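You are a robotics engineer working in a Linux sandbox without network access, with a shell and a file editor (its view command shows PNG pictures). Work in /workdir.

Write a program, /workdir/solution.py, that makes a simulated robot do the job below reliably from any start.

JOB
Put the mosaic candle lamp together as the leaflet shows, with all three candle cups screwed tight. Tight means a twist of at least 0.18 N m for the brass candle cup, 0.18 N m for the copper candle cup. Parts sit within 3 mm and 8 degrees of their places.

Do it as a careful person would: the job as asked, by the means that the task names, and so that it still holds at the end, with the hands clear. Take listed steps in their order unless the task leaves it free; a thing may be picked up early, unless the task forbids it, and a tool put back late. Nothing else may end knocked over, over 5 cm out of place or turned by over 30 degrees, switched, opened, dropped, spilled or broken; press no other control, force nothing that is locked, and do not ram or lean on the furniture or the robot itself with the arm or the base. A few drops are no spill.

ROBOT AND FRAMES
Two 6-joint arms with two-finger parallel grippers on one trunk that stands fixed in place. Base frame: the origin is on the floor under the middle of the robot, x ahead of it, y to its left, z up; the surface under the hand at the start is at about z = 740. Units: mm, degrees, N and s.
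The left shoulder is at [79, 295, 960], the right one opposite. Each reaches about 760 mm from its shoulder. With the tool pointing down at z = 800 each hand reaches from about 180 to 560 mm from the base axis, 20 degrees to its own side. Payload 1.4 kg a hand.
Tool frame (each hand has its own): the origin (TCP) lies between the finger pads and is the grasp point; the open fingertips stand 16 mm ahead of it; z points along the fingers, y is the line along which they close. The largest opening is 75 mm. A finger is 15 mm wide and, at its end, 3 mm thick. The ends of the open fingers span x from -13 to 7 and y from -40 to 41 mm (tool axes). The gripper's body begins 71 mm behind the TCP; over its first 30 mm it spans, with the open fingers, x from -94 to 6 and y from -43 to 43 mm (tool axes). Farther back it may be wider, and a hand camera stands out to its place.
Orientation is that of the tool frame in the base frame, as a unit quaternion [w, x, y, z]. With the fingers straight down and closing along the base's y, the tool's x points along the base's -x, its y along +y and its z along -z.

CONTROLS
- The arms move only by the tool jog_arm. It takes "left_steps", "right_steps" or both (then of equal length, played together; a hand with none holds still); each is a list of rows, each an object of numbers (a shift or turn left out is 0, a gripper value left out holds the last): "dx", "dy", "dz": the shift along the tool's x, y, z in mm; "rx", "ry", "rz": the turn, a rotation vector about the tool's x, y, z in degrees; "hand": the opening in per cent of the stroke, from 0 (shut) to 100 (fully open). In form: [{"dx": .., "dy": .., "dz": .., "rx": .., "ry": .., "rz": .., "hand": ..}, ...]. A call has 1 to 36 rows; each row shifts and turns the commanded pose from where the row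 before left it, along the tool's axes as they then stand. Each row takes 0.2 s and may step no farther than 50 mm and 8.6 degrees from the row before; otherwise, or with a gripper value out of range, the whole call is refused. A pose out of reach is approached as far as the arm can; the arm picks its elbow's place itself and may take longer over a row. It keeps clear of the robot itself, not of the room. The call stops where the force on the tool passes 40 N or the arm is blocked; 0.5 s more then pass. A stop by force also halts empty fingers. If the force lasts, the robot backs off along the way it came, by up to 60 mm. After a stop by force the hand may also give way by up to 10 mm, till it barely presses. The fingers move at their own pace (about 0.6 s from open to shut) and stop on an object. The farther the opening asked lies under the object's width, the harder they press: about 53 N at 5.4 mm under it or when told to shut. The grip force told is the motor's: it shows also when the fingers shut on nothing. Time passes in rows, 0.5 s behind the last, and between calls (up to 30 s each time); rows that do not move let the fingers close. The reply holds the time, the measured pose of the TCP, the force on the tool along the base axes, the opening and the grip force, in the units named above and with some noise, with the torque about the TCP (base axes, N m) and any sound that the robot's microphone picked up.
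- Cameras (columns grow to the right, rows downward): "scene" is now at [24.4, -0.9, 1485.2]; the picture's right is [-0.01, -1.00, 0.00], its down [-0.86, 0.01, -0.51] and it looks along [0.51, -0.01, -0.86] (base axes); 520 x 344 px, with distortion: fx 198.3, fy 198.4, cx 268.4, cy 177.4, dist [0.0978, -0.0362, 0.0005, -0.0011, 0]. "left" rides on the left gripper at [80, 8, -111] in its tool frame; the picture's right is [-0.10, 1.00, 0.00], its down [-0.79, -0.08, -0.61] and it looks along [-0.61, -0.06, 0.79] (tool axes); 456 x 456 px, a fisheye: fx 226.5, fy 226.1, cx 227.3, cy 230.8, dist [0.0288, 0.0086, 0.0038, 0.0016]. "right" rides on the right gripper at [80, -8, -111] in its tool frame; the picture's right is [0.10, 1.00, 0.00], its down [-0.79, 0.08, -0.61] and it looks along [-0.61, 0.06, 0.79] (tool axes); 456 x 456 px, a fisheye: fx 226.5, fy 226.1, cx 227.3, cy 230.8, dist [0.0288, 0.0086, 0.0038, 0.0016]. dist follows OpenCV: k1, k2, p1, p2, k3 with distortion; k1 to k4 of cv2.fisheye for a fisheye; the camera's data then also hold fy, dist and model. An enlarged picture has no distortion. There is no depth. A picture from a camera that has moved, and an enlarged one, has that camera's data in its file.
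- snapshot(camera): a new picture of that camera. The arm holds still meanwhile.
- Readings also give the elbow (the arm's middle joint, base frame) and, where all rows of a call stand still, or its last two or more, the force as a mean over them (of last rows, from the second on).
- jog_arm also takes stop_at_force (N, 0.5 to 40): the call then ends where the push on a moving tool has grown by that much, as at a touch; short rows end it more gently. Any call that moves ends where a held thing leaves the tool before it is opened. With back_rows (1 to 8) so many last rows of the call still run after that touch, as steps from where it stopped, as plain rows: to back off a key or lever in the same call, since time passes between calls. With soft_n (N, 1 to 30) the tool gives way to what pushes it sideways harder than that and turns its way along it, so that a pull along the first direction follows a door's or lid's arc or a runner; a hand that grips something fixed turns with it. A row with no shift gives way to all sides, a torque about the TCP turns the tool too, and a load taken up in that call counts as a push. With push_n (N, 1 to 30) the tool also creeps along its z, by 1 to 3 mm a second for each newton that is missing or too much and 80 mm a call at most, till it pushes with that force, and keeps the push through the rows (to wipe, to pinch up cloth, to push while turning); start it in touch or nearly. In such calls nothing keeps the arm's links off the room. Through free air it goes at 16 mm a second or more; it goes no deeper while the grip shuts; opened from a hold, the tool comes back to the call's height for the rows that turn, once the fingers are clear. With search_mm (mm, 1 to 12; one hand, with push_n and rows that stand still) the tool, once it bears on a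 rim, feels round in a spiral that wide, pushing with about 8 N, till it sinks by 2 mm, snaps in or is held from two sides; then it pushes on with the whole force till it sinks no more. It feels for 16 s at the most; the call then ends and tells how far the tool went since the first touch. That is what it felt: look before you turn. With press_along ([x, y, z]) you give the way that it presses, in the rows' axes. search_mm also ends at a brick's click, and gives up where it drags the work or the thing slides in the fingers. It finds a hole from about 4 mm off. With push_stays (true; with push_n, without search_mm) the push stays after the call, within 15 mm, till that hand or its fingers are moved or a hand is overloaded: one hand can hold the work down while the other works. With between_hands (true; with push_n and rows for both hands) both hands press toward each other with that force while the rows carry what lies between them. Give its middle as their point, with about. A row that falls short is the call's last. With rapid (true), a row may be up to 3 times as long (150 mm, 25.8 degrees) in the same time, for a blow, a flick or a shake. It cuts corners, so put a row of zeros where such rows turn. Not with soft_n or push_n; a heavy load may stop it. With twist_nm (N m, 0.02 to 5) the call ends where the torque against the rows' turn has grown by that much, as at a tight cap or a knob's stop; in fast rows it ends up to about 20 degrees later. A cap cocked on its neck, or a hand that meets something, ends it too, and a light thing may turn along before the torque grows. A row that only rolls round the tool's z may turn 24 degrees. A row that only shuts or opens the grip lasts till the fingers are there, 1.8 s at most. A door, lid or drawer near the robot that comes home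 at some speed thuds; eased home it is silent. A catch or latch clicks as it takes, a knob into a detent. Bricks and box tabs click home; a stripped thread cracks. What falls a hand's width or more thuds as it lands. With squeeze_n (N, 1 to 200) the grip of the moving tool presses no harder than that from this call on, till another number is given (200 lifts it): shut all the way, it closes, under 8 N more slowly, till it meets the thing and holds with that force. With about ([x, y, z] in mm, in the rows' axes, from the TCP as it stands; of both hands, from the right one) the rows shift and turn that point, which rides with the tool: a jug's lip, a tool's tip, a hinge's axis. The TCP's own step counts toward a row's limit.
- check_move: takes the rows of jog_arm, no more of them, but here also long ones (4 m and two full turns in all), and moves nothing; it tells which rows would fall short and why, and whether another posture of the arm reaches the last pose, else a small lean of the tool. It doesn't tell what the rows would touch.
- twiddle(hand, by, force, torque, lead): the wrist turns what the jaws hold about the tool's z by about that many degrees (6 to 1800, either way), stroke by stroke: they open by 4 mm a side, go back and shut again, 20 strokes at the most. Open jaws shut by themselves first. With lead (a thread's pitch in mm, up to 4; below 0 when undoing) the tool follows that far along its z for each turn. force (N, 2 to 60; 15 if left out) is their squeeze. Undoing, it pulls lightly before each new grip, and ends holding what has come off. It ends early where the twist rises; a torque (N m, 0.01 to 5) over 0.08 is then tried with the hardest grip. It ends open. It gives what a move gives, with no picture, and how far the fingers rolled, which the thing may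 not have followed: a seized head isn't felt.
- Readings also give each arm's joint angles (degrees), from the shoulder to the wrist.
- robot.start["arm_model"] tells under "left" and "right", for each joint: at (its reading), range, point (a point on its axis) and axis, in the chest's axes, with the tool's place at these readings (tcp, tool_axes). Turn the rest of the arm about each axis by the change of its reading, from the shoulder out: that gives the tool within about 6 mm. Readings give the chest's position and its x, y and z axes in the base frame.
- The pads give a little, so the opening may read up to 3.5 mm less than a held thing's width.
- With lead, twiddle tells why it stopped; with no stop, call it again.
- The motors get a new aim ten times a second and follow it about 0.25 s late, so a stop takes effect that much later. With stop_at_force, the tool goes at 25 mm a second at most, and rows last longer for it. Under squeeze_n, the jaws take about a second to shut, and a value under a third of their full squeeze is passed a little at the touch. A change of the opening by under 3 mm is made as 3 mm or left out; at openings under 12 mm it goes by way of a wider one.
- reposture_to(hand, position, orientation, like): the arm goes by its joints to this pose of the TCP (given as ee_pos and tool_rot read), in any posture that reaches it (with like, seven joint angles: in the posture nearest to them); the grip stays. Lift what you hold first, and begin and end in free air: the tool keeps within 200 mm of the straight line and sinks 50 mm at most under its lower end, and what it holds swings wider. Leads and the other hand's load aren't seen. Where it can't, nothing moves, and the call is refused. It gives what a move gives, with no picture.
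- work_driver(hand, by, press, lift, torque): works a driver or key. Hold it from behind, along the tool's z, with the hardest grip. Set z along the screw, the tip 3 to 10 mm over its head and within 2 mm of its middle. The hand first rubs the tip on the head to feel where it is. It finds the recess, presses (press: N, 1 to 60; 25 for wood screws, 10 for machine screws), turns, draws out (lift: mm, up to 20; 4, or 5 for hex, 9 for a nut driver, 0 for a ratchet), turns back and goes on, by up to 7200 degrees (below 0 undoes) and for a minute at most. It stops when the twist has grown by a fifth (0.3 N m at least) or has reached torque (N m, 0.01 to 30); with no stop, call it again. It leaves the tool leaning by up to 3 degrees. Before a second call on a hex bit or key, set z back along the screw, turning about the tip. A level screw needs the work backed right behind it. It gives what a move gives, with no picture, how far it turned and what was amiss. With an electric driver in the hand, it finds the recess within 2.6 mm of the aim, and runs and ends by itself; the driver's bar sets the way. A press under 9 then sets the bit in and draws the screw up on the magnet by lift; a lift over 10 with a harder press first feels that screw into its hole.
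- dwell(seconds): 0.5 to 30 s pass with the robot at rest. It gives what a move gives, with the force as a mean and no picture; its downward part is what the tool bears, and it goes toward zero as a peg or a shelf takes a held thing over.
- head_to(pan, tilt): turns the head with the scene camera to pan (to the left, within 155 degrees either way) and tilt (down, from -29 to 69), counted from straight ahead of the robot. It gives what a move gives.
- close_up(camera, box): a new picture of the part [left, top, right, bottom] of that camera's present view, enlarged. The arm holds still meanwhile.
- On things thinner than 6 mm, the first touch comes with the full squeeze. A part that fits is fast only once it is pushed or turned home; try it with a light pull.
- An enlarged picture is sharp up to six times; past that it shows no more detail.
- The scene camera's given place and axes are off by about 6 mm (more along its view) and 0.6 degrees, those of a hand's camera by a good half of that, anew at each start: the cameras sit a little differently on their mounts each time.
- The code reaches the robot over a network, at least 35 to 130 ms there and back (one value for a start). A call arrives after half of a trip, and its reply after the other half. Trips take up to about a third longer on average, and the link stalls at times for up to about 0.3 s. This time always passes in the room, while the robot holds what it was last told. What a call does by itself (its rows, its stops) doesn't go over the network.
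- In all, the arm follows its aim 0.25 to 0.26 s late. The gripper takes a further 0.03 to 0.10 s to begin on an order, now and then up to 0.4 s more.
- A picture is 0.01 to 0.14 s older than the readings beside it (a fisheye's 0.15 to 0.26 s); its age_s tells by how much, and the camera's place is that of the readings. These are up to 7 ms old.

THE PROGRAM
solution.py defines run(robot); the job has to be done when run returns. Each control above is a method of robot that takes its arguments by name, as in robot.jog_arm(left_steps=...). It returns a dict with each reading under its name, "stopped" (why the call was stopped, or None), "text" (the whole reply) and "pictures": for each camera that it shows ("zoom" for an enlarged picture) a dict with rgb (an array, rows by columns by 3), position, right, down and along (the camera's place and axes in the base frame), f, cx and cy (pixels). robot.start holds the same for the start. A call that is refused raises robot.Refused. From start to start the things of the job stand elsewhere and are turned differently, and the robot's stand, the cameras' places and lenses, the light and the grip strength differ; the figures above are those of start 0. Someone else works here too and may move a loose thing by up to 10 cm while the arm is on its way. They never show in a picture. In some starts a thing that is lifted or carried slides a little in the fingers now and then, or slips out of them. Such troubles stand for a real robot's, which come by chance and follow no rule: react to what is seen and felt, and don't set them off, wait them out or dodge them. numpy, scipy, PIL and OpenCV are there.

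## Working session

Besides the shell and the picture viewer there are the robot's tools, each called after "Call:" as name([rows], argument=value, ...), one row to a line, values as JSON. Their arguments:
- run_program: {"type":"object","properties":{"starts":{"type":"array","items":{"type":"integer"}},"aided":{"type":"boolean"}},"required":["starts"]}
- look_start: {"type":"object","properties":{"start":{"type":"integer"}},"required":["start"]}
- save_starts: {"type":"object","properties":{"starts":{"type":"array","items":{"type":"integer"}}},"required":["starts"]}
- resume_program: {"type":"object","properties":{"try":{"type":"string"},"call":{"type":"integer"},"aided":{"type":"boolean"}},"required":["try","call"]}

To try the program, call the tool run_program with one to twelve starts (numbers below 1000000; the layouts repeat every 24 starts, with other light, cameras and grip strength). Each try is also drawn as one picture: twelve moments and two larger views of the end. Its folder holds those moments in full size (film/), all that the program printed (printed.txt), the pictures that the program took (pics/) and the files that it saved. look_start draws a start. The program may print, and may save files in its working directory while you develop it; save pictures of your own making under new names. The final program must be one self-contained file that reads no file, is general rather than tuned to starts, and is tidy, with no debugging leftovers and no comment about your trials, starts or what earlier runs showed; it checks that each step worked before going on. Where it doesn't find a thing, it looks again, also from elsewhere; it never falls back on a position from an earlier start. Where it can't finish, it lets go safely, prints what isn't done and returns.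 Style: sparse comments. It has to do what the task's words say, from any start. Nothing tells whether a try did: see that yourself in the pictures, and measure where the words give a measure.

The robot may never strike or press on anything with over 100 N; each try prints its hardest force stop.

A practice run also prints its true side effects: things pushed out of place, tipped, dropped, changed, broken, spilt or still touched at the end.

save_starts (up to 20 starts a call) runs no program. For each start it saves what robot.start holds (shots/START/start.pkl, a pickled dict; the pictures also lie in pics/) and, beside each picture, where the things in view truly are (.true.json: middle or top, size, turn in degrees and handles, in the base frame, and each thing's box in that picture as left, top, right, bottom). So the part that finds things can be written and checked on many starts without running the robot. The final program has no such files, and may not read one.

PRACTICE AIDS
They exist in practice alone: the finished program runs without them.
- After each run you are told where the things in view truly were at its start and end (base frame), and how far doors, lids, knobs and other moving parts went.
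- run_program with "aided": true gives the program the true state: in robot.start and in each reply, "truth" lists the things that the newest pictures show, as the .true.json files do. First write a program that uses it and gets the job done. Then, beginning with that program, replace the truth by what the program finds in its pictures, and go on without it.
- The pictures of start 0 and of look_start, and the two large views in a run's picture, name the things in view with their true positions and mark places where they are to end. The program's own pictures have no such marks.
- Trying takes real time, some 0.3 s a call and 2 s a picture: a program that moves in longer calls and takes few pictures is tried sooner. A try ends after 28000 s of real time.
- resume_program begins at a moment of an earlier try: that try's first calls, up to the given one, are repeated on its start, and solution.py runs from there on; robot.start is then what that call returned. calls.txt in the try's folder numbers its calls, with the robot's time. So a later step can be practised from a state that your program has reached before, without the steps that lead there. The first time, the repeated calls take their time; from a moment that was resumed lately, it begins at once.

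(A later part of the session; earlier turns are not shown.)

```bash
cd /workdir && cat src/40_belief.py src/50_robot.py src/60_things.py
```

```text
# ---------------------------------------------------------------- what is known of arms, cameras and things

# Per arm: joint offsets, sag of the two wrist joints, the arm's mount, the hand camera's mount.
ARM_GUESS = np.r_[np.zeros(6), rad([.45, .5]), 0, 0, 0, 0, rad(-1), 0, np.zeros(6)]
ARM_DOUBT = np.r_[rad([.7, 1, 1.3, 2.5, 2, 2, .3, .3]), 15, 10, 6, rad([.4, .4, .5]), 2.5, 2.5, 3.5, rad([.3, .3, .3])]
SCENE_DOUBT = np.r_[5, 5, 9, rad([.5, .5, .5])]
LENS = np.array([80.4, 7.9, -110.9])


def droop(side, q, x):
    """True less read joint angles."""
    F = frames(side, q)
    weight = apply(F[6], [[-35, 0, -115]])[..., 0, :]
    load = [np.cross(weight - F[j][..., :3, 3], -EZ)[..., None, :] @ axis[..., None] / 100
            for j, axis in ((3, F[3][..., :3, 1]), (4, side * F[4][..., :3, 2]))]
    return x[:6] + (load[0] * x[6] * np.eye(6)[3] + load[1] * x[7] * np.eye(6)[4])[..., 0, :]


def true_tool(side, q, x):
    return nudge(x[8:14], shoulder(side)) @ frames(side, q + droop(side, q, x))[6]


class Belief:
    """Kalman filter over the errors of arms and cameras and the places (x, y, turn) of things."""

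    def __init__(self):
        self.x, self.P = np.zeros(0), np.zeros((0, 0))

    def add(self, guess, doubt):
        first = len(self.x)
        self.x, self.P = np.r_[self.x, guess], np.pad(self.P, (0, len(guess)))
        slot = np.arange(first, len(self.x))
        self.reset(slot, guess, doubt)
        return slot

    def reset(self, slot, guess, doubt):
        self.x[slot], self.P[slot], self.P[:, slot] = guess, 0, 0
        self.P[slot, slot] = np.square(doubt)

    def slopes(self, slot, model, pivot):
        """How the twist of a modelled pose about the pivot depends on the state."""
        H, x = np.zeros((6, len(self.x))), self.x[slot]
        back = inv(model(x))
        H[:, slot] = np.transpose([twist(model(x + d) @ back, pivot) for d in np.eye(len(x)) * 1e-5]) * 1e5
        return H

    def learn(self, H, spread, found, left):
        """Takes in a twist that was expected within spread and is now known within left."""
        gain = self.P @ H.T @ np.linalg.inv(spread)
        self.x = self.x + gain @ found
        self.P = self.P - gain @ (spread - left) @ gain.T
        self.P = (self.P + self.P.T) / 2


# ---------------------------------------------------------------- arms and cameras

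STROKE = 75.0


class Rig:
    """The link to the robot, with its newest readings."""

    def __init__(self, robot):
        self.robot, self.reply, self.belief = robot, robot.start, Belief()
        self.arms = [Arm(self, name) for name in SIDE]
        self.head = Head(self)

    def call(self, name, **arguments):
        try:
            reply = getattr(self.robot, name)(**arguments)
        except self.robot.Refused as refusal:
            raise Trouble(f"{name} refused: {refusal}") from None
        if "left_ee_pos" in reply:
            self.reply = reply
            for arm in self.arms:
                arm.read = arm.bias @ arm.reported
        return reply


class Camera:
    """Takes pictures and places them where the camera is believed to be."""

    def view(self, picture):
        view = View(picture, screens=self.screens())
        view.slot, view.model = self.slot, self.model()
        view.T = view.model(self.rig.belief.x[self.slot])
        return view

    def blind_view(self):
        return self.view(self.sample)

    def snapshot(self, box=None):
        if box is None:
            picture = self.rig.call("snapshot", camera=self.name)["pictures"][self.name]
        else:
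            picture = self.rig.call("close_up", camera=self.name, box=[int(b) for b in box])["pictures"]["zoom"]
        self.read = View(picture).T @ inv(self.mount)
        return self.view(picture)

    def close_up(self, points):
        wide = self.blind_view()
        U = wide.project(points)
        half = np.clip(((U.max(0) - U.min(0)) / wide.size).max() / 2, 1 / 12, .36) * wide.size
        middle = np.clip((U.max(0) + U.min(0)) / 2, half + 1, wide.size - half - 1)
        return self.snapshot(np.r_[middle - half, middle + half])


class Head(Camera):
    def __init__(self, rig):
        self.rig, self.name, self.sample = rig, "scene", rig.reply["pictures"]["scene"]
        self.read, self.mount, self.slot = View(self.sample).T, HERE, rig.belief.add(np.zeros(6), SCENE_DOUBT)

    def model(self):
        read = self.read
        return lambda x: read @ nudge(x, np.zeros(3))

    def screens(self):
        return []

    def turn(self, pan, tilt):
        self.rig.call("head_to", pan=pan, tilt=tilt)
        self.rig.call("dwell", seconds=.5)
        return self.snapshot()


class Arm(Camera):
    def __init__(self, rig, name):
        self.rig, self.name, self.side, self.sample = rig, name, SIDE[name], rig.reply["pictures"][name]
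        belief, camera = rig.belief, View(self.sample).T
        self.mount = pose(LENS * [1, self.side, 1], (inv(self.reported) @ camera)[:3, :3])
        self.read = self.aim = camera @ inv(self.mount)
        self.bias, self.load, self.way_out = pose((self.read - self.reported)[:3, 3]), None, (0, STROKE)
        self.slot = belief.add(ARM_GUESS, ARM_DOUBT)
        # The readings are truest in the middle of the arm's own side of the table.
        middle = pose([430, 300 * self.side, 800]) @ DOWN
        q = joints(self.side, middle)[0]
        H = belief.slopes(self.slot, lambda x: true_tool(self.side, q, x), middle[:3, 3])[:3]
        belief.learn(H, H @ belief.P @ H.T + 9 * np.eye(3), (middle - true_tool(self.side, q, self.errors))[:3, 3], 0)

    def reading(self, key):
        return self.rig.reply[f"{self.name}_{key}"]

    @property
    def reported(self):
        return pose(self.reading("ee_pos"), Rotation.from_quat(np.roll(self.reading("tool_rot"), -1)).as_matrix())

    @property
    def q(self):
        return joints(self.side, self.read)[0]

    @property
    def gap(self):
        return self.reading("finger_gap")

    @property
    def push(self):
        return self.reading("wrist_force")[2]

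    @property
    def errors(self):
        return self.rig.belief.x[self.slot]

    @property
    def tool(self):
        return true_tool(self.side, self.q, self.errors)

    def model(self):
        q = self.q
        return lambda x: true_tool(self.side, q, x) @ nudge(x[14:], self.mount[:3, 3]) @ self.mount

    def screens(self):
        return gripper_screens(self.tool, self.gap)

    def solve(self, T):
        """Joint readings at which the tool truly stands at T, and the room left to the limits."""
        x = self.errors
        q, room = joints(self.side, inv(nudge(x[8:14], shoulder(self.side))) @ T, lambda q: droop(self.side, q, x))
        return q, room

    def reading_at(self, T):
        return frames(self.side, self.solve(T)[0])[6]

    def play(self, path, opening=None, rest=1, **options):
        """Commands these poses (as read) row by row; tells why it stopped early, if it did."""
        path = np.array([self.aim, *path])
        steps = inv(path[:-1]) @ path[1:]
        rows = [dict(zip(("dx", "dy", "dz", "rx", "ry", "rz"), map(float, [*s[:3, 3], *deg(rotvec(s))]))) for s in steps]
        rows += [{"dz": 0.0} for _ in range(rest)]
        if opening is not None:
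            rows[0]["hand"] = float(np.clip(opening / STROKE, 0, 1) * 100)
        for first in range(0, len(rows), 36):
            stopped = self.rig.call("jog_arm", **{self.name + "_steps": rows[first:first + 36]}, **options)["stopped"]
            if stopped:
                break
        self.aim = self.read if stopped or "push_n" in options else path[-1]
        return stopped

    def shift(self, start, end, pace=25, **options):
        """Moves the command along a straight line by as much as takes the tool from start to end."""
        count = int(max(norm((end - start)[:3, 3]) / pace, deg(norm(rotvec(inv(start) @ end))) / 7)) + 1
        path = self.reading_at(between(start, end, np.arange(count + 1) / count))
        return self.play(path[1:] @ inv(path[0]) @ self.aim, **options)

    def line(self, T, **options):
        return self.shift(self.tool, T, **options)

    def miss(self, T):
        d = inv(T) @ self.tool
        return norm(d[:3, 3]) + deg(norm(rotvec(d)))

    def settle(self, T, within=1.0, tries=5):
        for _ in range(tries):
            if self.miss(T) < within:
                break
            self.line(T)

    def lower(self, goal, step=3, steer=1.0):
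        """Sinks to the goal, or till something bears the hand; tells how far above the goal it stays."""
        strain, sent = 0, 0
        while True:
            T = self.tool
            height = (T - goal)[2, 3]
            if height < .7:
                return height
            drop = np.clip(height, 2, step if steer == 1 else np.clip(height / 4 - 2, step, 9))
            stopped = self.shift(T, up(-drop) @ between(T, up(height) @ goal, steer), rest=2)
            sent += drop
            strain = max(0, strain + drop - 1.3 * (T - self.tool)[2, 3]) * (sent > 6)
            if stopped or strain > np.interp(self.push, [2, 3, 8, 9, 14], [9, 3, 3, .5, -.1]):
                self.shift(T, up(0 if stopped else max(strain, self.push / 3)) @ T)
                return (self.tool - goal)[2, 3]

    def roll(self, T, by, sink=0, **options):
        """Turns the tool from T about its own z, by degrees."""
        share = np.linspace(0, 1, int(abs(by) / 8.3) + 2)
        q = self.solve(up(-sink * np.sqrt(share)) @ T @ spin(2, rad(by) * share))[0]
        return self.play(frames(self.side, q[1:] - q[0] + joints(self.side, self.aim)[0])[6], **options)

    def sweep(self, stations, **options):
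        """Moves through these joint angles."""
        path, q = [], self.q
        for goal in stations:
            count = 1
            while True:
                poses = frames(self.side, np.linspace(q, goal, count + 1))[6]
                steps = inv(poses[:-1]) @ poses[1:]
                if norm(steps[:, :3, 3], axis=1).max() < 36 and deg(norm(rotvec(steps), axis=1)).max() < 7.5:
                    break
                count += 1
            path, q = [*path, *poses[1:]], goal
        lag = between(inv(self.read) @ self.aim, HERE, np.minimum(np.arange(1, len(path) + 1) / 6, 1))
        stopped = self.play(np.array(path) @ lag, rest=3, **options)
        self.aim = between(self.aim, self.read, .3)
        return stopped

    def fingers(self, opening, **options):
        self.play([], opening, **options)


# ---------------------------------------------------------------- things, and looking at them

PLAY = np.square([.8, .8, 1, *rad([.12, .12, .12])])


class Thing:
    """A part. Its seat is its pose on what carries it: an arm, another part, or else its own
    place (x, y, turn) on the table."""

    def __init__(self, belief, kind, colour):
        self.belief, self.kind, self.colour = belief, kind, colour
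        self.slot, self.seat, self.carrier, self.fitted = belief.add(np.zeros(3), np.ones(3)), HERE, None, False
        self.bound_for, self.grips_tried = None, collections.Counter()

    def __str__(self):
        return f"{self.colour} {self.kind}"

    def put(self, base, seat=HERE, doubt=2):
        self.seat, self.carrier = seat, None
        self.belief.reset(self.slot, [*base[:2, 3], heading(base[:3, 0])], 0)
        self.loosen(doubt)

    def loosen(self, doubt):
        turns = .02 if self.lying or self.kind == "bar" else .002 * (self.kind == "foot")
        self.belief.P[self.slot, self.slot] += np.square([doubt, doubt, doubt * turns])

    def model(self, x):
        return pose([x[0], x[1], TABLE]) @ spin(2, x[2]) @ self.seat

    @property
    def T(self):
        if self.carrier is None:
            return self.model(self.belief.x[self.slot])
        return (self.carrier.tool if isinstance(self.carrier, Arm) else self.carrier.T) @ self.seat

    @property
    def bodies(self):
        return solids(self.kind, self.T)

    @property
    def middle(self):
        return apply(self.T, [0, 0, HEIGHT[self.kind] / 2])

    @property
    def lying(self):
        return abs(self.T[2, 2]) < .9

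    @property
    def raised(self):
        return self.T[2, 3] > TABLE + 45

    def corners(self, margin=0):
        low, high = EXTENT[self.kind]
        return apply(self.T, box_corners(low - margin, high + margin))

    def spread(self, view, pivot):
        """How the thing's pose in the view depends on the belief, and how uncertain it is."""
        H = self.belief.slopes(self.slot, self.model, pivot) - self.belief.slopes(view.slot, view.model, pivot)
        return H, H @ self.belief.P @ H.T + np.diag(PLAY)


class Fingers(Thing):
    """An arm's own fingertips, which show how its camera sits."""

    def __init__(self, arm):
        self.belief, self.slot, self.carrier = arm.rig.belief, arm.slot, None
        self.model = functools.partial(true_tool, arm.side, arm.q)
        self.wires = [Wire((FINGERTIP + [0, arm.gap / 2, 0]) * [1, side, 1]) for side in (1, -1)]

    def learn(self, arm):
        view = arm.close_up(apply(self.T, np.vstack([wire.P for wire in self.wires]) * 1.15))
        view.screens = ()
        fit = Sighting([view], self, [(wire, self.T) for wire in self.wires], self.T[:3, 3], search=7)
        if fit.match > .5 and fit.surprise < 5:
            fit.accept()


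class Sighting(Fit):
    """Fit of bodies that go with a thing to views taken from one place."""

    def __init__(self, views, thing, bodies, pivot, others=(), search=0, start=HERE):
        for view in views:
            view.T = view.model(thing.belief.x[view.slot])
        self.thing, (self.H, self.spread) = thing, thing.spread(views[0], pivot)
        super().__init__(views, bodies, pivot, self.spread, search, others, start=start)
        self.found, self.left = twist(self.M, pivot), np.linalg.inv(self.info / 4 + self.prior)
        self.surprise = np.sqrt(self.found @ self.prior @ self.found)

    def accept(self):
        """Learns from the fit, and gives the thing's pose just as it was seen."""
        view, belief = self.views[0], self.thing.belief
        seen = inv(view.T) @ self.M @ self.thing.T
        belief.learn(self.H, self.spread, self.found, self.left)
        return view.model(belief.x[view.slot]) @ seen
```

```bash
cd /workdir && cat src/62_scan.py src/65_space.py
```

```text
# ---------------------------------------------------------------- finding things on the table

CHART_TOP, CHART_SIZE = np.array([950.0, 760]), np.array([800, 1520])


def disc(r):
    return cv2.getStructuringElement(cv2.MORPH_ELLIPSE, (2 * r + 1,) * 2)


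def morph(mask, how, kernel):
    return cv2.morphologyEx(mask.astype(np.uint8), how, kernel) > 0


def on_table(rows, columns):
    return np.stack(np.broadcast_arrays(CHART_TOP[0] - rows, CHART_TOP[1] - columns, TABLE), -1)


class Chart(View):
    """Views from one place, redrawn as if the camera looked straight down, at a pixel a millimetre."""

    def __init__(self, views):
        first, eye = views[0], views[0].eye
        coarse = on_table(*np.indices(CHART_SIZE // 4) * 4 + 1.5)
        steep = norm(coarse[..., :2] - eye[:2], axis=-1) < 1.5 * (eye[2] - TABLE)
        rgb, self.valid = np.zeros((*CHART_SIZE, 3), np.uint8), np.zeros(CHART_SIZE, bool)
        for view in views:
            seen = steep.copy()
            seen[steep] = view.shows(coarse[steep], 3)
            seen = cv2.resize(seen.astype(np.float32), None, fx=4, fy=4) > .8
            rgb[seen] = sample(view.rgb, cv2.resize(view.project(coarse), None, fx=4, fy=4))[seen]
            self.valid |= seen
        cy, cx = CHART_TOP - eye[:2]
        super().__init__(dict(rgb=rgb, position=eye, right=-EY, down=-EX, along=-EZ, f=eye[2] - TABLE, cx=cx, cy=cy), screens=first.screens)
        mount = inv(first.T) @ self.T
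        self.slot, self.model = first.slot, lambda x: first.model(x) @ mount
        self.read_colours()

    def read_colours(self):
        """Tint is redness, greenness and brightness against the bare table near by."""
        logs = np.log(cv2.GaussianBlur(self.rgb.astype(np.float32), (0, 0), .8) + 6)
        tint = logs @ np.array([[1, 0, -1], [-.5, 1, -.5], [.33, .33, .33]], np.float32).T
        inner = np.s_[150:720:3, 230:1290:3]
        if self.valid[inner].any():
            tint -= np.median(tint[inner][self.valid[inner]], axis=0)
        bare = (self.valid & (np.abs(tint) < [.2, .08, .6]).all(-1))[::4, ::4, None].astype(np.float32)
        ground = cv2.GaussianBlur(np.dstack([tint[::4, ::4] * bare, bare]), (0, 0), 10)
        self.tint = tint - cv2.resize(ground[..., :3] / (ground[..., 3:] + .01), None, fx=4, fy=4)
        a, b, light = self.tint.transpose(2, 0, 1)
        dark = 1 - light.clip(max=0)
        solid = (a / .2 / dark) ** 2 + (b / .09 / dark) ** 2 + (light.clip(0) / .35) ** 2 > 1
        solid = morph(morph(solid & self.valid, cv2.MORPH_CLOSE, disc(2)), cv2.MORPH_OPEN, disc(2))
        _, labels, stats, _ = cv2.connectedComponentsWithStats((~solid).astype(np.uint8))
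        self.solid = solid | (stats[:, cv2.CC_STAT_AREA] < 1500)[labels]

    def draw(self, bodies, mask=None, corner=(0, 0)):
        """Adds what the bodies cover to the mask."""
        mask = np.zeros(CHART_SIZE, np.uint8) if mask is None else mask
        for shape, T in bodies:
            for piece in shape.pieces:
                X = apply(T, piece)
                X[:, 2] = X[:, 2].clip(max=self.eye[2] - 15)
                cv2.fillConvexPoly(mask, cv2.convexHull(np.round((self.project(X) - corner) * 8).astype(np.int32)), 1, shift=3)
        return mask

    def table_top(self):
        _, labels, stats, _ = cv2.connectedComponentsWithStats(morph(self.valid & ~self.solid, cv2.MORPH_OPEN, disc(20)).astype(np.uint8))
        bare = labels == 1 + stats[1:, cv2.CC_STAT_AREA].argmax()
        top = cv2.fillConvexPoly(np.zeros(CHART_SIZE, np.uint8), cv2.convexHull(cv2.findNonZero(bare.astype(np.uint8))), 1)
        return morph(top, cv2.MORPH_ERODE, disc(6))

    def leaflet(self, top):
        """The standing leaflet, as a wall on its front edge."""
        paper = self.solid & top & (np.abs(self.tint[..., :2] - [.3, .02]) < [.3, .09]).all(-1) & (self.tint[..., 2] > 0)
        paper = morph(morph(paper, cv2.MORPH_CLOSE, disc(12)), cv2.MORPH_OPEN, np.ones((35, 35), np.uint8))
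        outlines = cv2.findContours(paper.astype(np.uint8), cv2.RETR_EXTERNAL, cv2.CHAIN_APPROX_NONE)[0]
        if not outlines:
            return []
        X = on_table(*max(outlines, key=cv2.contourArea)[:, 0, ::-1].T)
        depths = [(apply(spin(2, -a), X)[:, 0], a) for a in rad(np.arange(-20, 20.1, .5))]
        turn = spin(2, max(depths, key=lambda each: (each[0] < each[0].min() + 6).sum())[1])
        X = apply(inv(turn), X)
        front = X[X[:, 0] < X[:, 0].min() + 30]
        outward = 90 * np.sign(front[:, 1].mean())
        low, high = front.min(0) + [0, min(outward, 0), 0], front.max(0) + [150, max(outward, 0), 300]
        return [(Block((low - high) / 2 * [1, 1, 0], (high - low) / 2 * [1, 1, 2]), turn @ pose([*(low + high)[:2] / 2, TABLE]))]


# Redness and greenness of the paints.
TINTS = {"brass": (1.1, .21), "copper": (1.1, -.05), "white": (.33, .02), "painted": (-.22, .15), "blue": (.1, -.02), "red": (.85, -.14)}
# Angles at which a part can rest, the usual one first.
PITCHES = {"foot": (0,), "bar": (0,), "bell": (0, 114, 180), "ball": (0, 90, 180), "column": (0, 90), "pan": (0, 180),
           "cup": (88, 0, 180), "candle": (0, 90), "shade": (0, 90, 180)}


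@functools.cache
def resting(kind, pitch):
    T = spin(1, rad(pitch)) @ up(-HEIGHT[kind] / 2)
    return up(-min(apply(T @ offset, piece)[:, 2].min() for shape, offset in SHAPES[kind] for piece in shape.pieces)) @ T


def placements(chart, evidence, blob, kind, colour):
    """Ways in which a part could account for a blob, with their scores."""
    rows, columns = blob
    spot, out = on_table(rows.mean(), columns.mean()), []
    for rank, pitch in enumerate(PITCHES[kind]):
        seat = resting(kind, pitch)
        scale = 1 - (apply(seat, [0, 0, min(HEIGHT[kind] / 2, 12 if kind == "foot" else 99)])[2]) / chart.f
        start = pose([*(chart.eye + (spot - chart.eye) * scale)[:2], TABLE])
        for yaw in range(0, 180, 5 if kind == "bar" else 15 if pitch % 180 else 180):
            T = start @ spin(2, rad(yaw)) @ seat
            bodies = solids(kind, T)[:1 if kind == "foot" else None]
            U = chart.project(np.vstack([apply(P, box_corners(shape.low, shape.high)) for shape, P in bodies]).clip(max=chart.eye + [1e4, 1e4, -15]))
            corner, size = U.min(0).astype(int) - 8, np.ptp(U, axis=0).astype(int) + 16
            if size.max() > 400:
                break
            shape = chart.draw(bodies, np.zeros(size[::-1], np.uint8), corner)
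            if not len(rows) / (30 if len(rows) > 6000 else 8) < shape.sum() < 2.2 * len(rows):
                break
            ring = cv2.dilate(shape, disc(7)) - cv2.dilate(shape, disc(3))
            rx, ry = np.ptp(columns) // 2, np.ptp(rows) // 2
            window = np.ix_(np.arange(corner[1] - ry, corner[1] + size[1] + ry).clip(0, CHART_SIZE[0] - 1),
                            np.arange(corner[0] - rx, corner[0] + size[0] + rx).clip(0, CHART_SIZE[1] - 1))
            e, solid = evidence[window], (evidence[window] > 0).astype(np.float32)
            total = lambda image, mask: cv2.matchTemplate(image, mask.astype(np.float32), cv2.TM_CCORR)
            a, b = (total(chart.tint[..., k][window] * solid, shape) / (total(solid, shape) + 1) - TINTS[colour][k] for k in (0, 1))
            score = total(e, shape) / shape.sum() - total(solid, ring) / ring.sum() - (np.hypot(a / .3, b / .08) - 1).clip(0) / 2
            i, j = np.unravel_index(score.argmax(), score.shape)
            if score[i, j] < -.1 and kind != "bar":
                break
            out.append((score[i, j] - .2 * (rank > 0), pose([(ry - i) * scale, (rx - j) * scale, 0]) @ T @ inv(seat), seat))
    return sorted(out, key=lambda each: -each[0])


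def find(chart, region, wanted, known):
    """Looks for the wanted parts (kind, colour) in the region; known bodies are passed over."""
    wanted, known, found, rated = list(wanted), list(known), [], {}
    while wanted:
        open_ = region & chart.valid & ~morph(chart.draw(known), cv2.MORPH_DILATE, disc(3))
        evidence = np.where(chart.solid, 1, -1).astype(np.float32) * open_
        count, labels, stats, _ = cv2.connectedComponentsWithStats(morph(evidence > 0, cv2.MORPH_OPEN, disc(3)).astype(np.uint8))
        guesses = []
        for k in np.flatnonzero((stats[:, cv2.CC_STAT_AREA] > 200) & (stats[:, cv2.CC_STAT_AREA] < 60000)):
            key = tuple(stats[k])
            if key not in rated:
                blob = np.nonzero(labels == k)
                rated[key] = [guess for part in set(wanted) for guess in confirmed(chart, placements(chart, evidence, blob, *part), part, known)]
            guesses += [guess for guess in rated[key] if guess[1] in wanted]
        score, part, base, seat = max(guesses, key=lambda guess: guess[0], default=(0,) * 4)
        if score < .9:
            break
        wanted.remove(part)
        found.append((part, base, seat, score))
        known += solids(part[0], base @ seat)
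    return found


def confirmed(chart, guesses, part, known):
    """Scores the best placements by their edges too."""
    for score, base, seat in guesses[:2]:
        if score > .3:
            for turn in (0, np.pi) if abs(seat[2, 2]) < .9 else (0,):
                T = base @ spin(2, turn)
                fit = Fit([chart], solids(part[0], T @ seat), T[:3, 3], (2, 2, .01, 1e-4, 1e-4, .1), fixed=known)
                yield score + fit.match, part, fit.M @ T, seat


PARTS = [("foot", "brass"), ("bell", "brass"), ("ball", "painted"), ("bar", "brass"), ("column", "brass"), *[("pan", "brass")] * 3,
         *[("cup", "brass")] * 2, ("cup", "copper"), *[("candle", "white")] * 3, *[("shade", "blue")] * 2, ("shade", "red")]


# ---------------------------------------------------------------- free space

# Upright blocks with rounded corners: x, half length, half width, corner radius, bottom, top.
BLOCKS = {
    "foot": [(0, 0, 0, 72, 0, 12), (0, 0, 0, 66, 12, 17), (0, 0, 0, 50, 17, 25), (0, 0, 0, 22, 25, 32), (0, 4, 4, 0, 32, 114), (0, 0, 0, 4, 114, 173)],
    "bell": [(0, 0, 0, 21.8, 0, 15), (0, 0, 0, 16, 15, 26)],
    "ball": [(0, 0, 0, 25, 0, 38), (0, 0, 0, 19, 38, 44)],
    "bar": [(0, 95, 7.5, 0, 0, 12), (0, 15, 16, 0, 0, 12), *[(x, 0, 0, r, 0, top) for x in (-95, 95) for r, top in ((16, 12), (4, 25))]],
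    "column": [(0, 0, 0, 14, 0, 45)],
    "pan": [(0, 0, 0, 30, 0, 12)],
    "cup": [(0, 0, 0, 14, 0, 34)],
    "candle": [(0, 0, 0, 9.2, 0, 45)],
    "shade": [(0, 0, 0, 30, 0, 62), (0, 0, 0, 26, 62, 80)],
}
# The robot's platform, shoulders and mast: x, y, heading, half length, half width, corner radius, bottom, top.
ROBOT_BODY = np.array([(0, 0, 0, 180, 450, 5, 600, 862), (60, 300, 0, 0, 0, 80, 840, 1030), (60, -300, 0, 0, 0, 80, 840, 1030),
                       (-60, 0, 0, 0, 0, 70, 840, 1500)], float)


def parking(side):
    return pose([230, 480 * side, 1050]) @ aimed(rad(45 * side), rad(20))


def parked(side):
    return 170, 420 * side, 0, 0, 0, 130, 1020, 1400


def blocks(kind, T, pad=0):
    if T[2, 2] > .9:
        rows = [(*apply(T, [x, 0, 0])[:2], heading(T[:3, 0]), a, b, r, T[2, 3] + z0, T[2, 3] + z1) for x, a, b, r, z0, z1 in BLOCKS[kind]]
    else:
        low, high = EXTENT[kind]
        middle, half = apply(T, (low + high) / 2), (high - low) / 2
        turn = heading(T[:3, 2 if abs(T[2, 2]) < .7 and kind != "bar" else 0])
        a, b, c = np.abs(spin(2, -turn)[:3, :3] @ T[:3, :3]) @ half
        rows = [(*middle[:2], turn, a, b, 0, middle[2] - c, middle[2] + c)]
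    return np.array(rows, float) + [0, 0, 0, 0, 0, pad, -pad, pad]


def skin(kind):
    """Points on a part's outside, as spheres (x, y, z, radius)."""
    out = []
    for x, a, b, r, z0, z1 in BLOCKS[kind]:
        if r:
            turn = np.linspace(0, 2 * np.pi, int(r * .45) + 4, endpoint=False)
            ring = np.c_[x + r * np.cos(turn), r * np.sin(turn)]
        else:
            ring = [(x + u, v) for u in np.linspace(-a, a, int(a / 7) + 2) for v in (-b, b)]
        out += [(*p, z, 0) for p in ring for z in np.linspace(z0, z1, int((z1 - z0) / 25) + 2)]
    return np.array(out, float)


def finger_spheres():
    out = []
    for z in (14.5, 9, 2, -6, -16, -28, -42, -54, -64):
        back = np.interp(-z, [-16, 0, 42, 60], [-6, -14, -50, -94])
        r = np.interp(-z, [-16, 8, 70], [3, 7, 27]) / 2
        for x in np.linspace(7 - min(r, 6), back + min(r, 6), int((7 - back) / (9 - z / 6)) + 2):
            out += [(x, y, z, min(r, 6)) for y in {min(r, 6), 2 * r - min(r, 6)}]
    return np.array(out)


SKIN = {kind: skin(kind) for kind in BLOCKS}
FINGER_SPHERES = finger_spheres()
PALM_SPHERES = np.array(
    [(x, y, -78, 8) for x in np.linspace(-88, 0, 7) for y in np.linspace(-38, 38, 6)]
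    + [(x, y, -64, 6) for x in np.linspace(-88, -30, 7) for y in np.linspace(-36, 36, 9)]
    + [(x, y, -92, 12) for x in (-84, -44, -4) for y in (-33, 0, 33)]
    + [(-44, 0, -118, 34), (-44, 0, -180, 72), (86, -6, -120, 14.5), (86, 6, -120, 14.5)]
    + [(x, 0, -128, 8) for x in range(-5, 80, 12)], float)


def hand_spheres(opening):
    finger = FINGER_SPHERES + [0, opening / 2, 0, 0]
    return np.vstack([finger, finger * [1, -1, 1, 1], PALM_SPHERES])


def carried(spheres, T):
    X = apply(T, spheres[:, :3])
    return np.concatenate([X, np.broadcast_to(spheres[:, 3:], X.shape[:-1] + (1,))], -1)


def forearm(side, q):
    elbow, wrist = (F[:, None, :3, 3] for F in frames(side, q)[2:4])
    X = elbow + (wrist - elbow) * np.linspace(0, 1, 5)[:, None]
    return np.concatenate([X, X[..., :1] * 0 + 55], -1)


def gaps(S, rows, far=40):
    """Least distance from each set of spheres to each block, up to far."""
    out, shape = np.full((len(S), len(rows)), float(far)), S.shape[:2]
    x, y, z, size = np.ascontiguousarray(S.reshape(-1, 4).T, np.float32)
    low, owner = z - size, np.repeat(np.arange(shape[0]), shape[1])
    for k, (cx, cy, turn, a, b, r, z0, z1) in enumerate(rows):
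        i = np.flatnonzero(low < z1 + far)
        i = i[np.maximum(np.abs(x[i] - cx), np.abs(y[i] - cy)) - size[i] < a + b + r + far]
        if len(i):
            dx, dy, c, s = x[i] - cx, y[i] - cy, np.cos(turn), np.sin(turn)
            u, v = np.abs(dx * c + dy * s) - a, np.abs(dy * c - dx * s) - b
            flat = np.hypot(u.clip(0), v.clip(0)) + np.maximum(u, v).clip(max=0) - r
            high = np.maximum(z0 - z[i], z[i] - z1)
            np.minimum.at(out[:, k], owner[i], np.hypot(flat.clip(0), high.clip(0)) + np.maximum(flat, high).clip(max=0) - size[i])
    return out


def clearance(S, rows, far=40):
    return gaps(S, rows, far).min(1, initial=far)


def over_table(S):
    return (S[..., 2] - S[..., 3]).min(-1) - TABLE
```

```bash
cd /workdir && cat src/70_plan.py
```

```text
# ---------------------------------------------------------------- choosing grips and places

NEVER = 1e3
TRAIL = 150.0  # a towed bar swings about a point this far behind the hand
TURNS = spin(2, rad(np.arange(0, 360, 10.0)))
TURNS_LYING = rad([-110, -50, 0, 50, 110, 180])
# The leaflet's steps: part, colour, side of the lamp, height of its seat, height of what it has to pass over.
STEPS = [("bell", "brass", 0, 32, 173), ("ball", "painted", 0, 58, 173), ("bar", "brass", 0, 102, 173), ("column", "brass", 0, 114, 173),
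         ("pan", "brass", 1, 114, 127), ("pan", "brass", -1, 114, 127), ("pan", "brass", 0, 159, 173),
         ("cup", "brass", 1, 118, 127), ("cup", "brass", -1, 118, 127), ("cup", "copper", 0, 163, 173),
         ("candle", "white", 1, 134, 152), ("candle", "white", -1, 134, 152), ("candle", "white", 0, 179, 197),
         ("shade", "blue", 1, 118, 182), ("shade", "blue", -1, 118, 182), ("shade", "red", 0, 163, 227)]
# Per kind: height on the part, the point along the finger that meets it, and the width there.
HOLDS = {
    "foot": [(60, 0, 8), (90, 0, 8), (104, 0, 8)],
    "bell": [(5, 11, 43)],
    "ball": [(22, 0, 50), (24, 10, 50)],
    "bar": [(6, 11, 32)],
    "column": [(22, 0, 28), (40, 9, 28)],
    "pan": [(7, 11, 59.5)],
    "cup": [(22, 8, 27)],
    "candle": [(32, 9, 18), (35, 12, 18)],
    "shade": [(39, 0, 60), (76, 9, 45)],
}
# Tilts of the hand with which a part may go onto the lamp: least, best, most.
FITTING_TILT = {"bell": (-30, -22, -15), "ball": (-30, -20, -10), "bar": (-15, -5, 0), "column": (-10, 5, 30), "pan": (-15, 0, 35),
                "candle": (-15, 0, 42), "shade": (-10, 10, 60)}


class Grip:
    """A way of holding a part: T is the tool's pose in the part's frame."""

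    def __init__(self, T, width, cost=0.0, fitting=NEVER, spare=14):
        self.T, self.width, self.cost, self.fitting = T, width, cost, fitting
        self.opening, self.key = min(width + spare, STROKE), T.round(1).tobytes()


class Move:
    """One carrying of a part: hold is the tool's pose on the part, place the tool's pose at the end,
    goal the part's."""

    def __init__(self, cost, arm, grip, hold, place, goal, final=False):
        self.cost, self.arm, self.grip, self.hold, self.place, self.goal, self.final = cost, arm, grip, hold, place, goal, final


def pinch(height, tilt, depth, middle=1):
    return up(height) @ aimed(0, rad(tilt)) @ pose([-middle, 0, -depth])


def off_floor(T, floor=2):
    return up(max(0, floor - (apply(T, FINGER_SPHERES[:, :3])[:, 2] - FINGER_SPHERES[:, 3]).min())) @ T


def grips(kind):
    out = [Grip(pinch(27, 0, 0, 0), 28, 0, 0)] if kind == "cup" else []
    low, best, high = FITTING_TILT.get(kind, (0, 0, -1))
    for k, (height, depth, width) in enumerate(HOLDS[kind]):
        for tilt in {best, -30, -15, 0, 15, 30, 42, 50, 56, 61, 66, 72}:
            fitting = abs(tilt - best) / 25 if k == 0 and low <= tilt <= high else NEVER
            out.append(Grip(off_floor(pinch(height, tilt, depth)), width, k + abs(tilt) / 100, fitting))
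    return out


def lying_grips(kind):
    if kind in ("bar", "pan"):
        return []
    height, _, width = HOLDS[kind][0]
    depth, length = 12 if kind == "candle" else 8, HEIGHT[kind]
    out = [Grip(pinch(height, way * tilt, depth), width, abs(tilt - 90) / 200, spare=20)
           for tilt in (140, 125, 110, 90, 70, 55, 48, 44, 40) for way in (1, -1)]
    out += [Grip(pinch(length / 2 + way * (length / 2 - 8), tilt - way * 90, 11), width, 2, spare=26) for tilt in (46, 52, 55, 58) for way in (1, -1)]
    if kind == "cup":
        ends = up(length / 2) @ spin(1, -np.pi / 2)
        out += [Grip(ends @ spin(2, turn) @ pinch(0, tilt, depth), length, 1.5) for tilt in (0, 25, 45, 54) for turn in rad([-90, 90])]
    return out


def towing_grips():
    """Grips on the bar's +x end: by the disc, or else by the stud."""
    end = pose([ARM_REACH, 0, 0])
    return [Grip(end @ spin(2, rad(turn + flip)) @ off_floor(pinch(6, tilt, 11)), 32, abs(turn) / 60)
            for turn in (-30, -15, 0, 15, 30) for flip in (0, 180) for tilt in (15, 30, 42, 50)] + [
        Grip(end @ turn @ off_floor(pinch(19, tilt, 11), 14), 8, 2) for turn in TURNS[::2] for tilt in (30, 42, 50, 56)]


def likenesses(kind, T):
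    """Poses that a part at T may be taken to have, and what each costs."""
    if kind == "bar":
        return T @ TURNS[::18], np.zeros(2)
    if abs(T[2, 2]) > .9:
        return T @ TURNS, np.abs(wrap(np.arange(0, 360, 10), 90)) / 30 * (kind == "foot")
    return T @ spin(2, heading(T[2, :2])) @ TURNS[::18], np.zeros(2)


def effort(arm, tools, opening, rows, lifts, care=1):
    """Cost of having the tool at each of these poses and at these heights above them."""
    cost, hand = np.full(len(tools), NEVER), hand_spheres(opening)
    poses = up(np.array(lifts, float))[:, None] @ tools
    ok = np.flatnonzero(joints(arm.side, poses)[1].min(0) > -12)
    ok = ok[over_table(carried(hand, tools[ok])) > 1] if len(ok) else ok
    if len(ok):
        q, room = arm.solve(poses[:, ok])
        room = room.min(0)
        ok, q, room = ok[room > 0], q[:, room > 0], room[room > 0]
    if len(ok):
        S = np.concatenate([carried(hand, poses[:, ok].reshape(-1, 4, 4)), forearm(arm.side, q.reshape(-1, 6))], 1)
        clear = clearance(S, np.vstack([rows, parked(-arm.side)]), 16).reshape(len(lifts), -1).min(0)
        cost[ok] = np.where(clear > 0, care * 25 / (np.minimum(room, 30) + 3) + 12 / (clear.clip(0) + 2), NEVER)
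    return cost


def lifts_for(kind):
    return np.linspace(0, 140 if kind == "foot" else 100, 4)


def across(T):
    """The foot's pose, counted so that its x is the one of its four directions that runs most nearly left."""
    return T @ spin(2, np.pi / 2 + wrap(heading(T[:3, 0]), np.pi / 2) - heading(T[:3, 0]))


def lamp_room(T):
    """The floor space that the finished lamp takes."""
    return np.array([(*T[:2, 3], heading(across(T)[:3, 0]), a, 0, r, TABLE, 1000) for a, r in ((0, 76), (ARM_REACH, 36))])


def lamp_blocks(T):
    return np.vstack([blocks("foot", T, 5)] + [blocks(kind, across(T) @ pose([side * ARM_REACH, 0, z]), 5) for kind, _, side, z, _ in STEPS])


def awkwardness(T):
    return ((T[0, 3] - 288) / 25) ** 2 + (T[1, 3] / 40) ** 2 + (deg(wrap(heading(T[:3, 0]), np.pi / 2)) / 22) ** 2


def hand_space(tools):
    """Blocks round a hand at these poses, to keep other things out of."""
    return np.array([(*apply(T, X)[:2], 0, 0, 0, r, TABLE, 1000) for T in tools for X, r in (([0, 0, 0], 35), ([-44, 0, -90], 65), ([86, 0, -120], 25))])


class Planner:
    """Knows what is where, and finds ways through it."""

    def __init__(self, rig):
        self.rig, self.things, self.walls, self.foot, self.site = rig, [], [], None, None

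    def loose(self):
        return [thing for thing in self.things if thing.carrier is None and not thing.fitted and thing is not self.foot]

    def lamp(self):
        return [thing for thing in self.things if thing.fitted]

    def rows(self, skip=(), close=()):
        rows = [ROBOT_BODY] + [[(*T[:2, 3], heading(T[:3, 0]), *shape.high[:2], 12, TABLE, TABLE + shape.high[2])] for shape, T in self.walls]
        rows += [blocks(thing.kind, thing.T, 1 if thing in close else 5) for thing in self.things
                 if thing not in skip and not isinstance(thing.carrier, Arm)]
        return np.vstack(rows)

    def touched(self, S, things):
        return [thing for thing in things if clearance(S, blocks(thing.kind, thing.T, 5), 10).min() < 4]

    def ways(self, thing):
        return grips(thing.kind) + ([] if thing.T[2, 2] > .9 and thing.carrier is None else lying_grips(thing.kind))

    def holds(self, kind, T, ways, rows, wanted=True, entry=None, askew=(0,)):
        """Per arm and grip, the cost of holding a part at T and the best tool pose for it."""
        rows = np.vstack([rows, blocks(kind, T, 1)])
        lifts = np.linspace(0, entry, 5) if entry else lifts_for(kind)
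        poses, extra = likenesses(kind, T)
        extra, turns = np.add.outer(np.abs(askew) / 4, extra).ravel(), spin(2, rad(askew))[:, None]
        costs, best = np.full((2, len(ways)), NEVER), np.zeros((2, len(ways), 4, 4))
        for a, g in np.argwhere(np.broadcast_to(wanted, costs.shape)):
            tools = poses @ ways[g].T
            pads = pose(apply(tools, [[0, 0, 9]])[:, 0])
            tools = (pads @ turns @ inv(pads) @ tools).reshape(-1, 4, 4)
            cost = effort(self.rig.arms[a], tools, ways[g].opening, rows, lifts, 2 if entry else 1) + extra
            costs[a, g], best[a, g] = cost.min(), tools[cost.argmin()]
        return costs, best

    def spots(self, thing, keep_out):
        """Free places for a part, well within reach and spread out."""
        turns = TURNS[:18:3] if thing.kind == "bar" else TURNS[:1]
        grid = np.stack(np.meshgrid(np.arange(240, 570, 20), np.arange(-460, 470, 20), TABLE), -1).reshape(-1, 3)
        poses = (pose(grid)[:, None] @ turns).reshape(-1, 4, 4)
        room = clearance(carried(SKIN[thing.kind], poses), np.vstack([self.rows([thing]), lamp_room(self.site), *keep_out]), 60)
        away = norm(np.abs(poses[:, :2, 3]) - [340, 230], axis=1)
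        out = []
        for k in np.argsort(away / 5 - room):
            if room[k] > 14 and all(norm(poses[k, :2, 3] - T[:2, 3]) > 65 for T in out):
                out.append(poses[k])
        lying = [T @ spin(2, heading(shoulder(side) - T[:3, 3]) + turn) @ resting(thing.kind, pitch)
                 for pitch in PITCHES[thing.kind] if pitch % 180 and thing.T[2, 2] < .9
                 for side in SIDE.values() for T in [T for T in out if side * T[1, 3] > 0][:8 if side * thing.T[1, 3] > 0 else 2]
                 for turn in TURNS_LYING]
        return out[:26] + lying

    def carry(self, thing, target=None, entry=None, keep_out=()):
        """The next move that brings a part to the target on the lamp, maybe by way of the table.
        Without a target the part is only got out of the way."""
        kind, ways, rows, moves = thing.kind, self.ways(thing), self.rows([thing], self.lamp() if thing.raised else ()), []
        if thing.carrier is None:
            straight = self.holds(kind, thing.T, ways, rows)
            skew = self.holds(kind, thing.T, ways, rows, askew=(0, -10, 10, -20, 20)) if thing.lying else straight
        else:
            ways.append(Grip(inv(thing.seat), thing.carrier.gap + 2))
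            costs = np.full((2, len(ways)), NEVER)
            costs[self.rig.arms.index(thing.carrier), -1] = 0
            straight = skew = costs, np.broadcast_to(thing.carrier.tool, costs.shape + (4, 4))
        toll, last = np.array([(grip.cost + 4, grip.fitting) for grip in ways]).T

        def offer(costs, places, goal, final=False):
            here, picks = straight if goal[2, 2] > .9 else skew
            here = here + [[3 * thing.grips_tried[arm.name, grip.key] for grip in ways] for arm in self.rig.arms]
            a, g = np.unravel_index((here + costs).argmin(), costs.shape)
            moves.append(Move((here + costs)[a, g], self.rig.arms[a], ways[g], inv(thing.T) @ picks[a, g], places[a, g], goal, final))

        if target is None:
            rows = np.vstack([rows, lamp_blocks(self.site)])
        else:
            fits, places = self.holds(kind, target, ways, self.rows([thing], self.lamp()), last < NEVER, entry)
            last = last + fits
            offer(toll + last, places, target, True)
        spots = [] if skew[0].min() >= NEVER or moves and moves[0].cost < last.min() + 13 else self.spots(thing, keep_out)
        if spots:
            wanted = ((skew[0] < NEVER) | (last < NEVER)).any(0) | (thing.T[2, 2] < .9)
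            there, places = map(np.array, zip(*[self.holds(kind, T, ways, rows, wanted) for T in spots]))
            finish = (there + toll + last).min((1, 2)) + [NEVER * (T[2, 2] < .9) for T in spots]
            legs = (there[:, None] + there + toll).min((2, 3))
            for _ in range(2):
                finish = np.minimum(finish, (legs + finish).min(1))
            for k, T in enumerate(spots):
                offer(there[k] + toll + min(finish[k], 200 if thing.carrier else NEVER), places[k], T)
        best = min(moves, key=lambda move: move.cost, default=None)
        return best if best and best.cost < NEVER else None

    def crowding(self, thing):
        """The fewest neighbours that keep the hands from a part, and the space that has to be cleared."""
        others, ways = [other for other in self.loose() if other is not thing], self.ways(thing)
        costs, tools = self.holds(thing.kind, thing.T, ways, self.rows(self.loose()), askew=(0, -20, 20) if thing.lying else (0,))
        options = []
        for a, g in np.argwhere(costs < NEVER):
            found = self.touched(carried(hand_spheres(ways[g].opening), up(lifts_for(thing.kind)) @ tools[a, g]), others)
            if found:
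                options.append((costs[a, g] + 4 * len(found), found, hand_space([tools[a, g]])))
        return min(options, key=lambda option: option[0], default=(0, [], None))[1:]

    def trapped(self):
        """Parts that could not be reached any more once the lamp stands."""
        rows = np.vstack([self.rows(self.things), lamp_blocks(self.site)])
        return [thing for thing in self.loose() if norm((thing.T - self.site)[:2, 3]) < 240 and thing.kind != "bar"
                and self.holds(thing.kind, thing.T, self.ways(thing), rows)[0].min() > 6]

    def drag(self, thing, ways, paths, costs):
        """The best way to slide a part along one of the paths, the things in its way, and the space it needs."""
        kind, loose, lifts = thing.kind, [other for other in self.loose() if other is not thing], lifts_for(thing.kind)
        fixed, start = self.rows([thing, *loose]), paths[0][0]
        poses, extra = likenesses(kind, start) if kind == "foot" else (start[None], 0)
        starts = []
        for arm, grip in itertools.product(self.rig.arms, ways):
            cost = effort(arm, poses @ grip.T, grip.opening, np.vstack([fixed, blocks(kind, start)]), lifts) + extra
            cost += grip.cost + 3 * thing.grips_tried[arm.name, grip.key]
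            starts += [(cost[k], arm, grip, inv(start) @ poses[k] @ grip.T) for k in np.argsort(cost)[:3] if cost[k] < NEVER]
        starts = sorted(starts, key=lambda each: each[0])[:14]
        spaces = [np.vstack([blocks(kind, T)[0] + [0, 0, 0, 0, 0, 9 * (kind == "bar"), 0, 0] for T in path]
                            + ([lamp_room(path[-1])] if kind == "foot" else [])) for path in paths]
        skins = [carried(SKIN[other.kind], other.T[None]) for other in loose]
        blockers = [{other for other, S in zip(loose, skins) if clearance(S, space, 30)[0] < 16} for space in spaces]
        best = (NEVER, None, [], None)
        for k in np.argsort([cost + 4 * len(found) for cost, found in zip(costs, blockers)]) if starts else ():
            if costs[k] + 4 * len(blockers[k]) + starts[0][0] + 2 > best[0]:
                break
            clear = clearance(carried(SKIN[kind], paths[k]), fixed)
            for cost, arm, grip, hold in starts if clear.min() >= min(5, clear[0]) else ():
                tools = paths[k] @ hold
                cost += costs[k] + effort(arm, tools[-1:], grip.opening, fixed, lifts)[0]
                if cost < best[0] and effort(arm, tools[1:-1:2], grip.width, fixed, [0]).max() < NEVER:
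                    S = carried(hand_spheres(grip.opening), np.vstack([tools, up(lifts) @ tools[0], up(lifts) @ tools[-1]]))
                    found = blockers[k] | set(self.touched(S, loose))
                    if cost + 4 * len(found) < best[0]:
                        move = Move(cost, arm, grip, inv(thing.T) @ tools[0], tools[1:], paths[k][-1] @ inv(start) @ thing.T)
                        best = (cost + 4 * len(found), move, [other for other in loose if other in found], np.vstack([spaces[k], hand_space(tools)]))
        return best

    def drag_foot(self):
        """Plans to slide the foot to where both arms can work on the lamp from above."""
        T = self.foot.T
        goals = [pose([x, y, TABLE]) @ spin(2, heading(T[:3, 0]) + rad(turn))
                 for x in (270, 290, 310, 330) for y in range(-60, 61, 30) for turn in range(-45, 46, 15)]
        paths = [between(T, goal, np.linspace(0, 1, 12)) for goal in goals]
        return self.drag(self.foot, grips("foot"), paths, [awkwardness(goal) for goal in goals])[1:]

    def drag_bar(self, bar):
        """Plans to tow the bar by one end to where a hand can get at its middle."""
        ways, plans = grips("bar"), []
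        holds = np.array([turn @ grip.T for grip in ways for turn in TURNS[::18]])
        tolls = np.repeat([5 * (grip.fitting >= NEVER) + grip.cost for grip in ways], 2)
        for start in bar.T @ TURNS[::18]:
            paths, costs = [], []
            for angle, length in itertools.product(rad(np.arange(-105, 106, 15)), range(60, 330, 40)):
                pulled = np.linspace(0, length, 12)
                turned = angle - 2 * np.arctan(np.tan(angle / 2) * np.exp(-pulled / TRAIL))
                path = start @ pose(np.outer(pulled, [np.cos(angle), np.sin(angle), 0]) + EX * ARM_REACH) @ spin(2, turned) @ pose(-EX * ARM_REACH)
                tools = up(np.array([[0], [100]])) @ path[-1] @ holds
                room = np.max([joints(arm.side, tools)[1].min(0) for arm in self.rig.arms], 0)
                cost = np.where(room > 8, 25 / room.clip(8, 30) + tolls, NEVER).min()
                if cost < NEVER and clearance(carried(SKIN["bar"], path[-1:]), lamp_room(self.site))[0] > 15:
                    paths.append(path)
                    costs.append(cost + length / 100)
            plans += [self.drag(bar, towing_grips(), paths, costs)] if paths else []
        return min(plans, key=lambda plan: plan[0], default=(0, None, [], None))[1:]

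    def route(self, arm, goal, opening):
        """Joint angles through which the arm gets to the goal, well over everything on the table."""
        rows = np.vstack([self.rows(), parked(-arm.side), (500, 0, 0, 900, 900, 0, TABLE, TABLE + (80 if self.things else 175))])
        spheres = hand_spheres(opening)
        if arm.load:
            spheres = np.vstack([spheres, carried(SKIN[arm.load.kind], arm.load.seat)])

        def clear(a, b):
            q = np.linspace(a, b, int(deg(np.abs(b - a).max()) / 2.5) + 2)
            tools = true_tool(arm.side, q, arm.errors)
            return clearance(np.concatenate([carried(spheres, tools), forearm(arm.side, q)], 1), rows, 16).min()

        folds = [rad([0, -back, back * fold, 0, 0, 0]) for back in (5, 10, 17, 25, 35, 50) for fold in (0, .6, 1.2)]
        ends = []
        for q in (arm.q, goal):
            raised, room = arm.solve(pose([[out, 0, z] for z in (0, 30, 70) for out in (0, 40)][1:]) @ true_tool(arm.side, q, arm.errors))
            least = min(clear(q, q) - 1.5, 12)
            vias = [via for via in (*(q + folds), *raised[room > 0]) if (via > Q_LOW).all() and clear(q, via) >= least]
            ends.append([(0, q, least)] + [(norm(via - q), via, 12) for via in vias])
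        pairs = sorted(itertools.product(*ends), key=lambda pair: pair[0][0] + pair[1][0])
        for floor in (6, 0):
            for (_, a, least_a), (_, b, least_b) in pairs:
                if clear(a, b) >= max(min(least_a, least_b), floor):
                    return [a, b, goal]
        raise Trouble(f"no free way for the {arm.name} arm")
```

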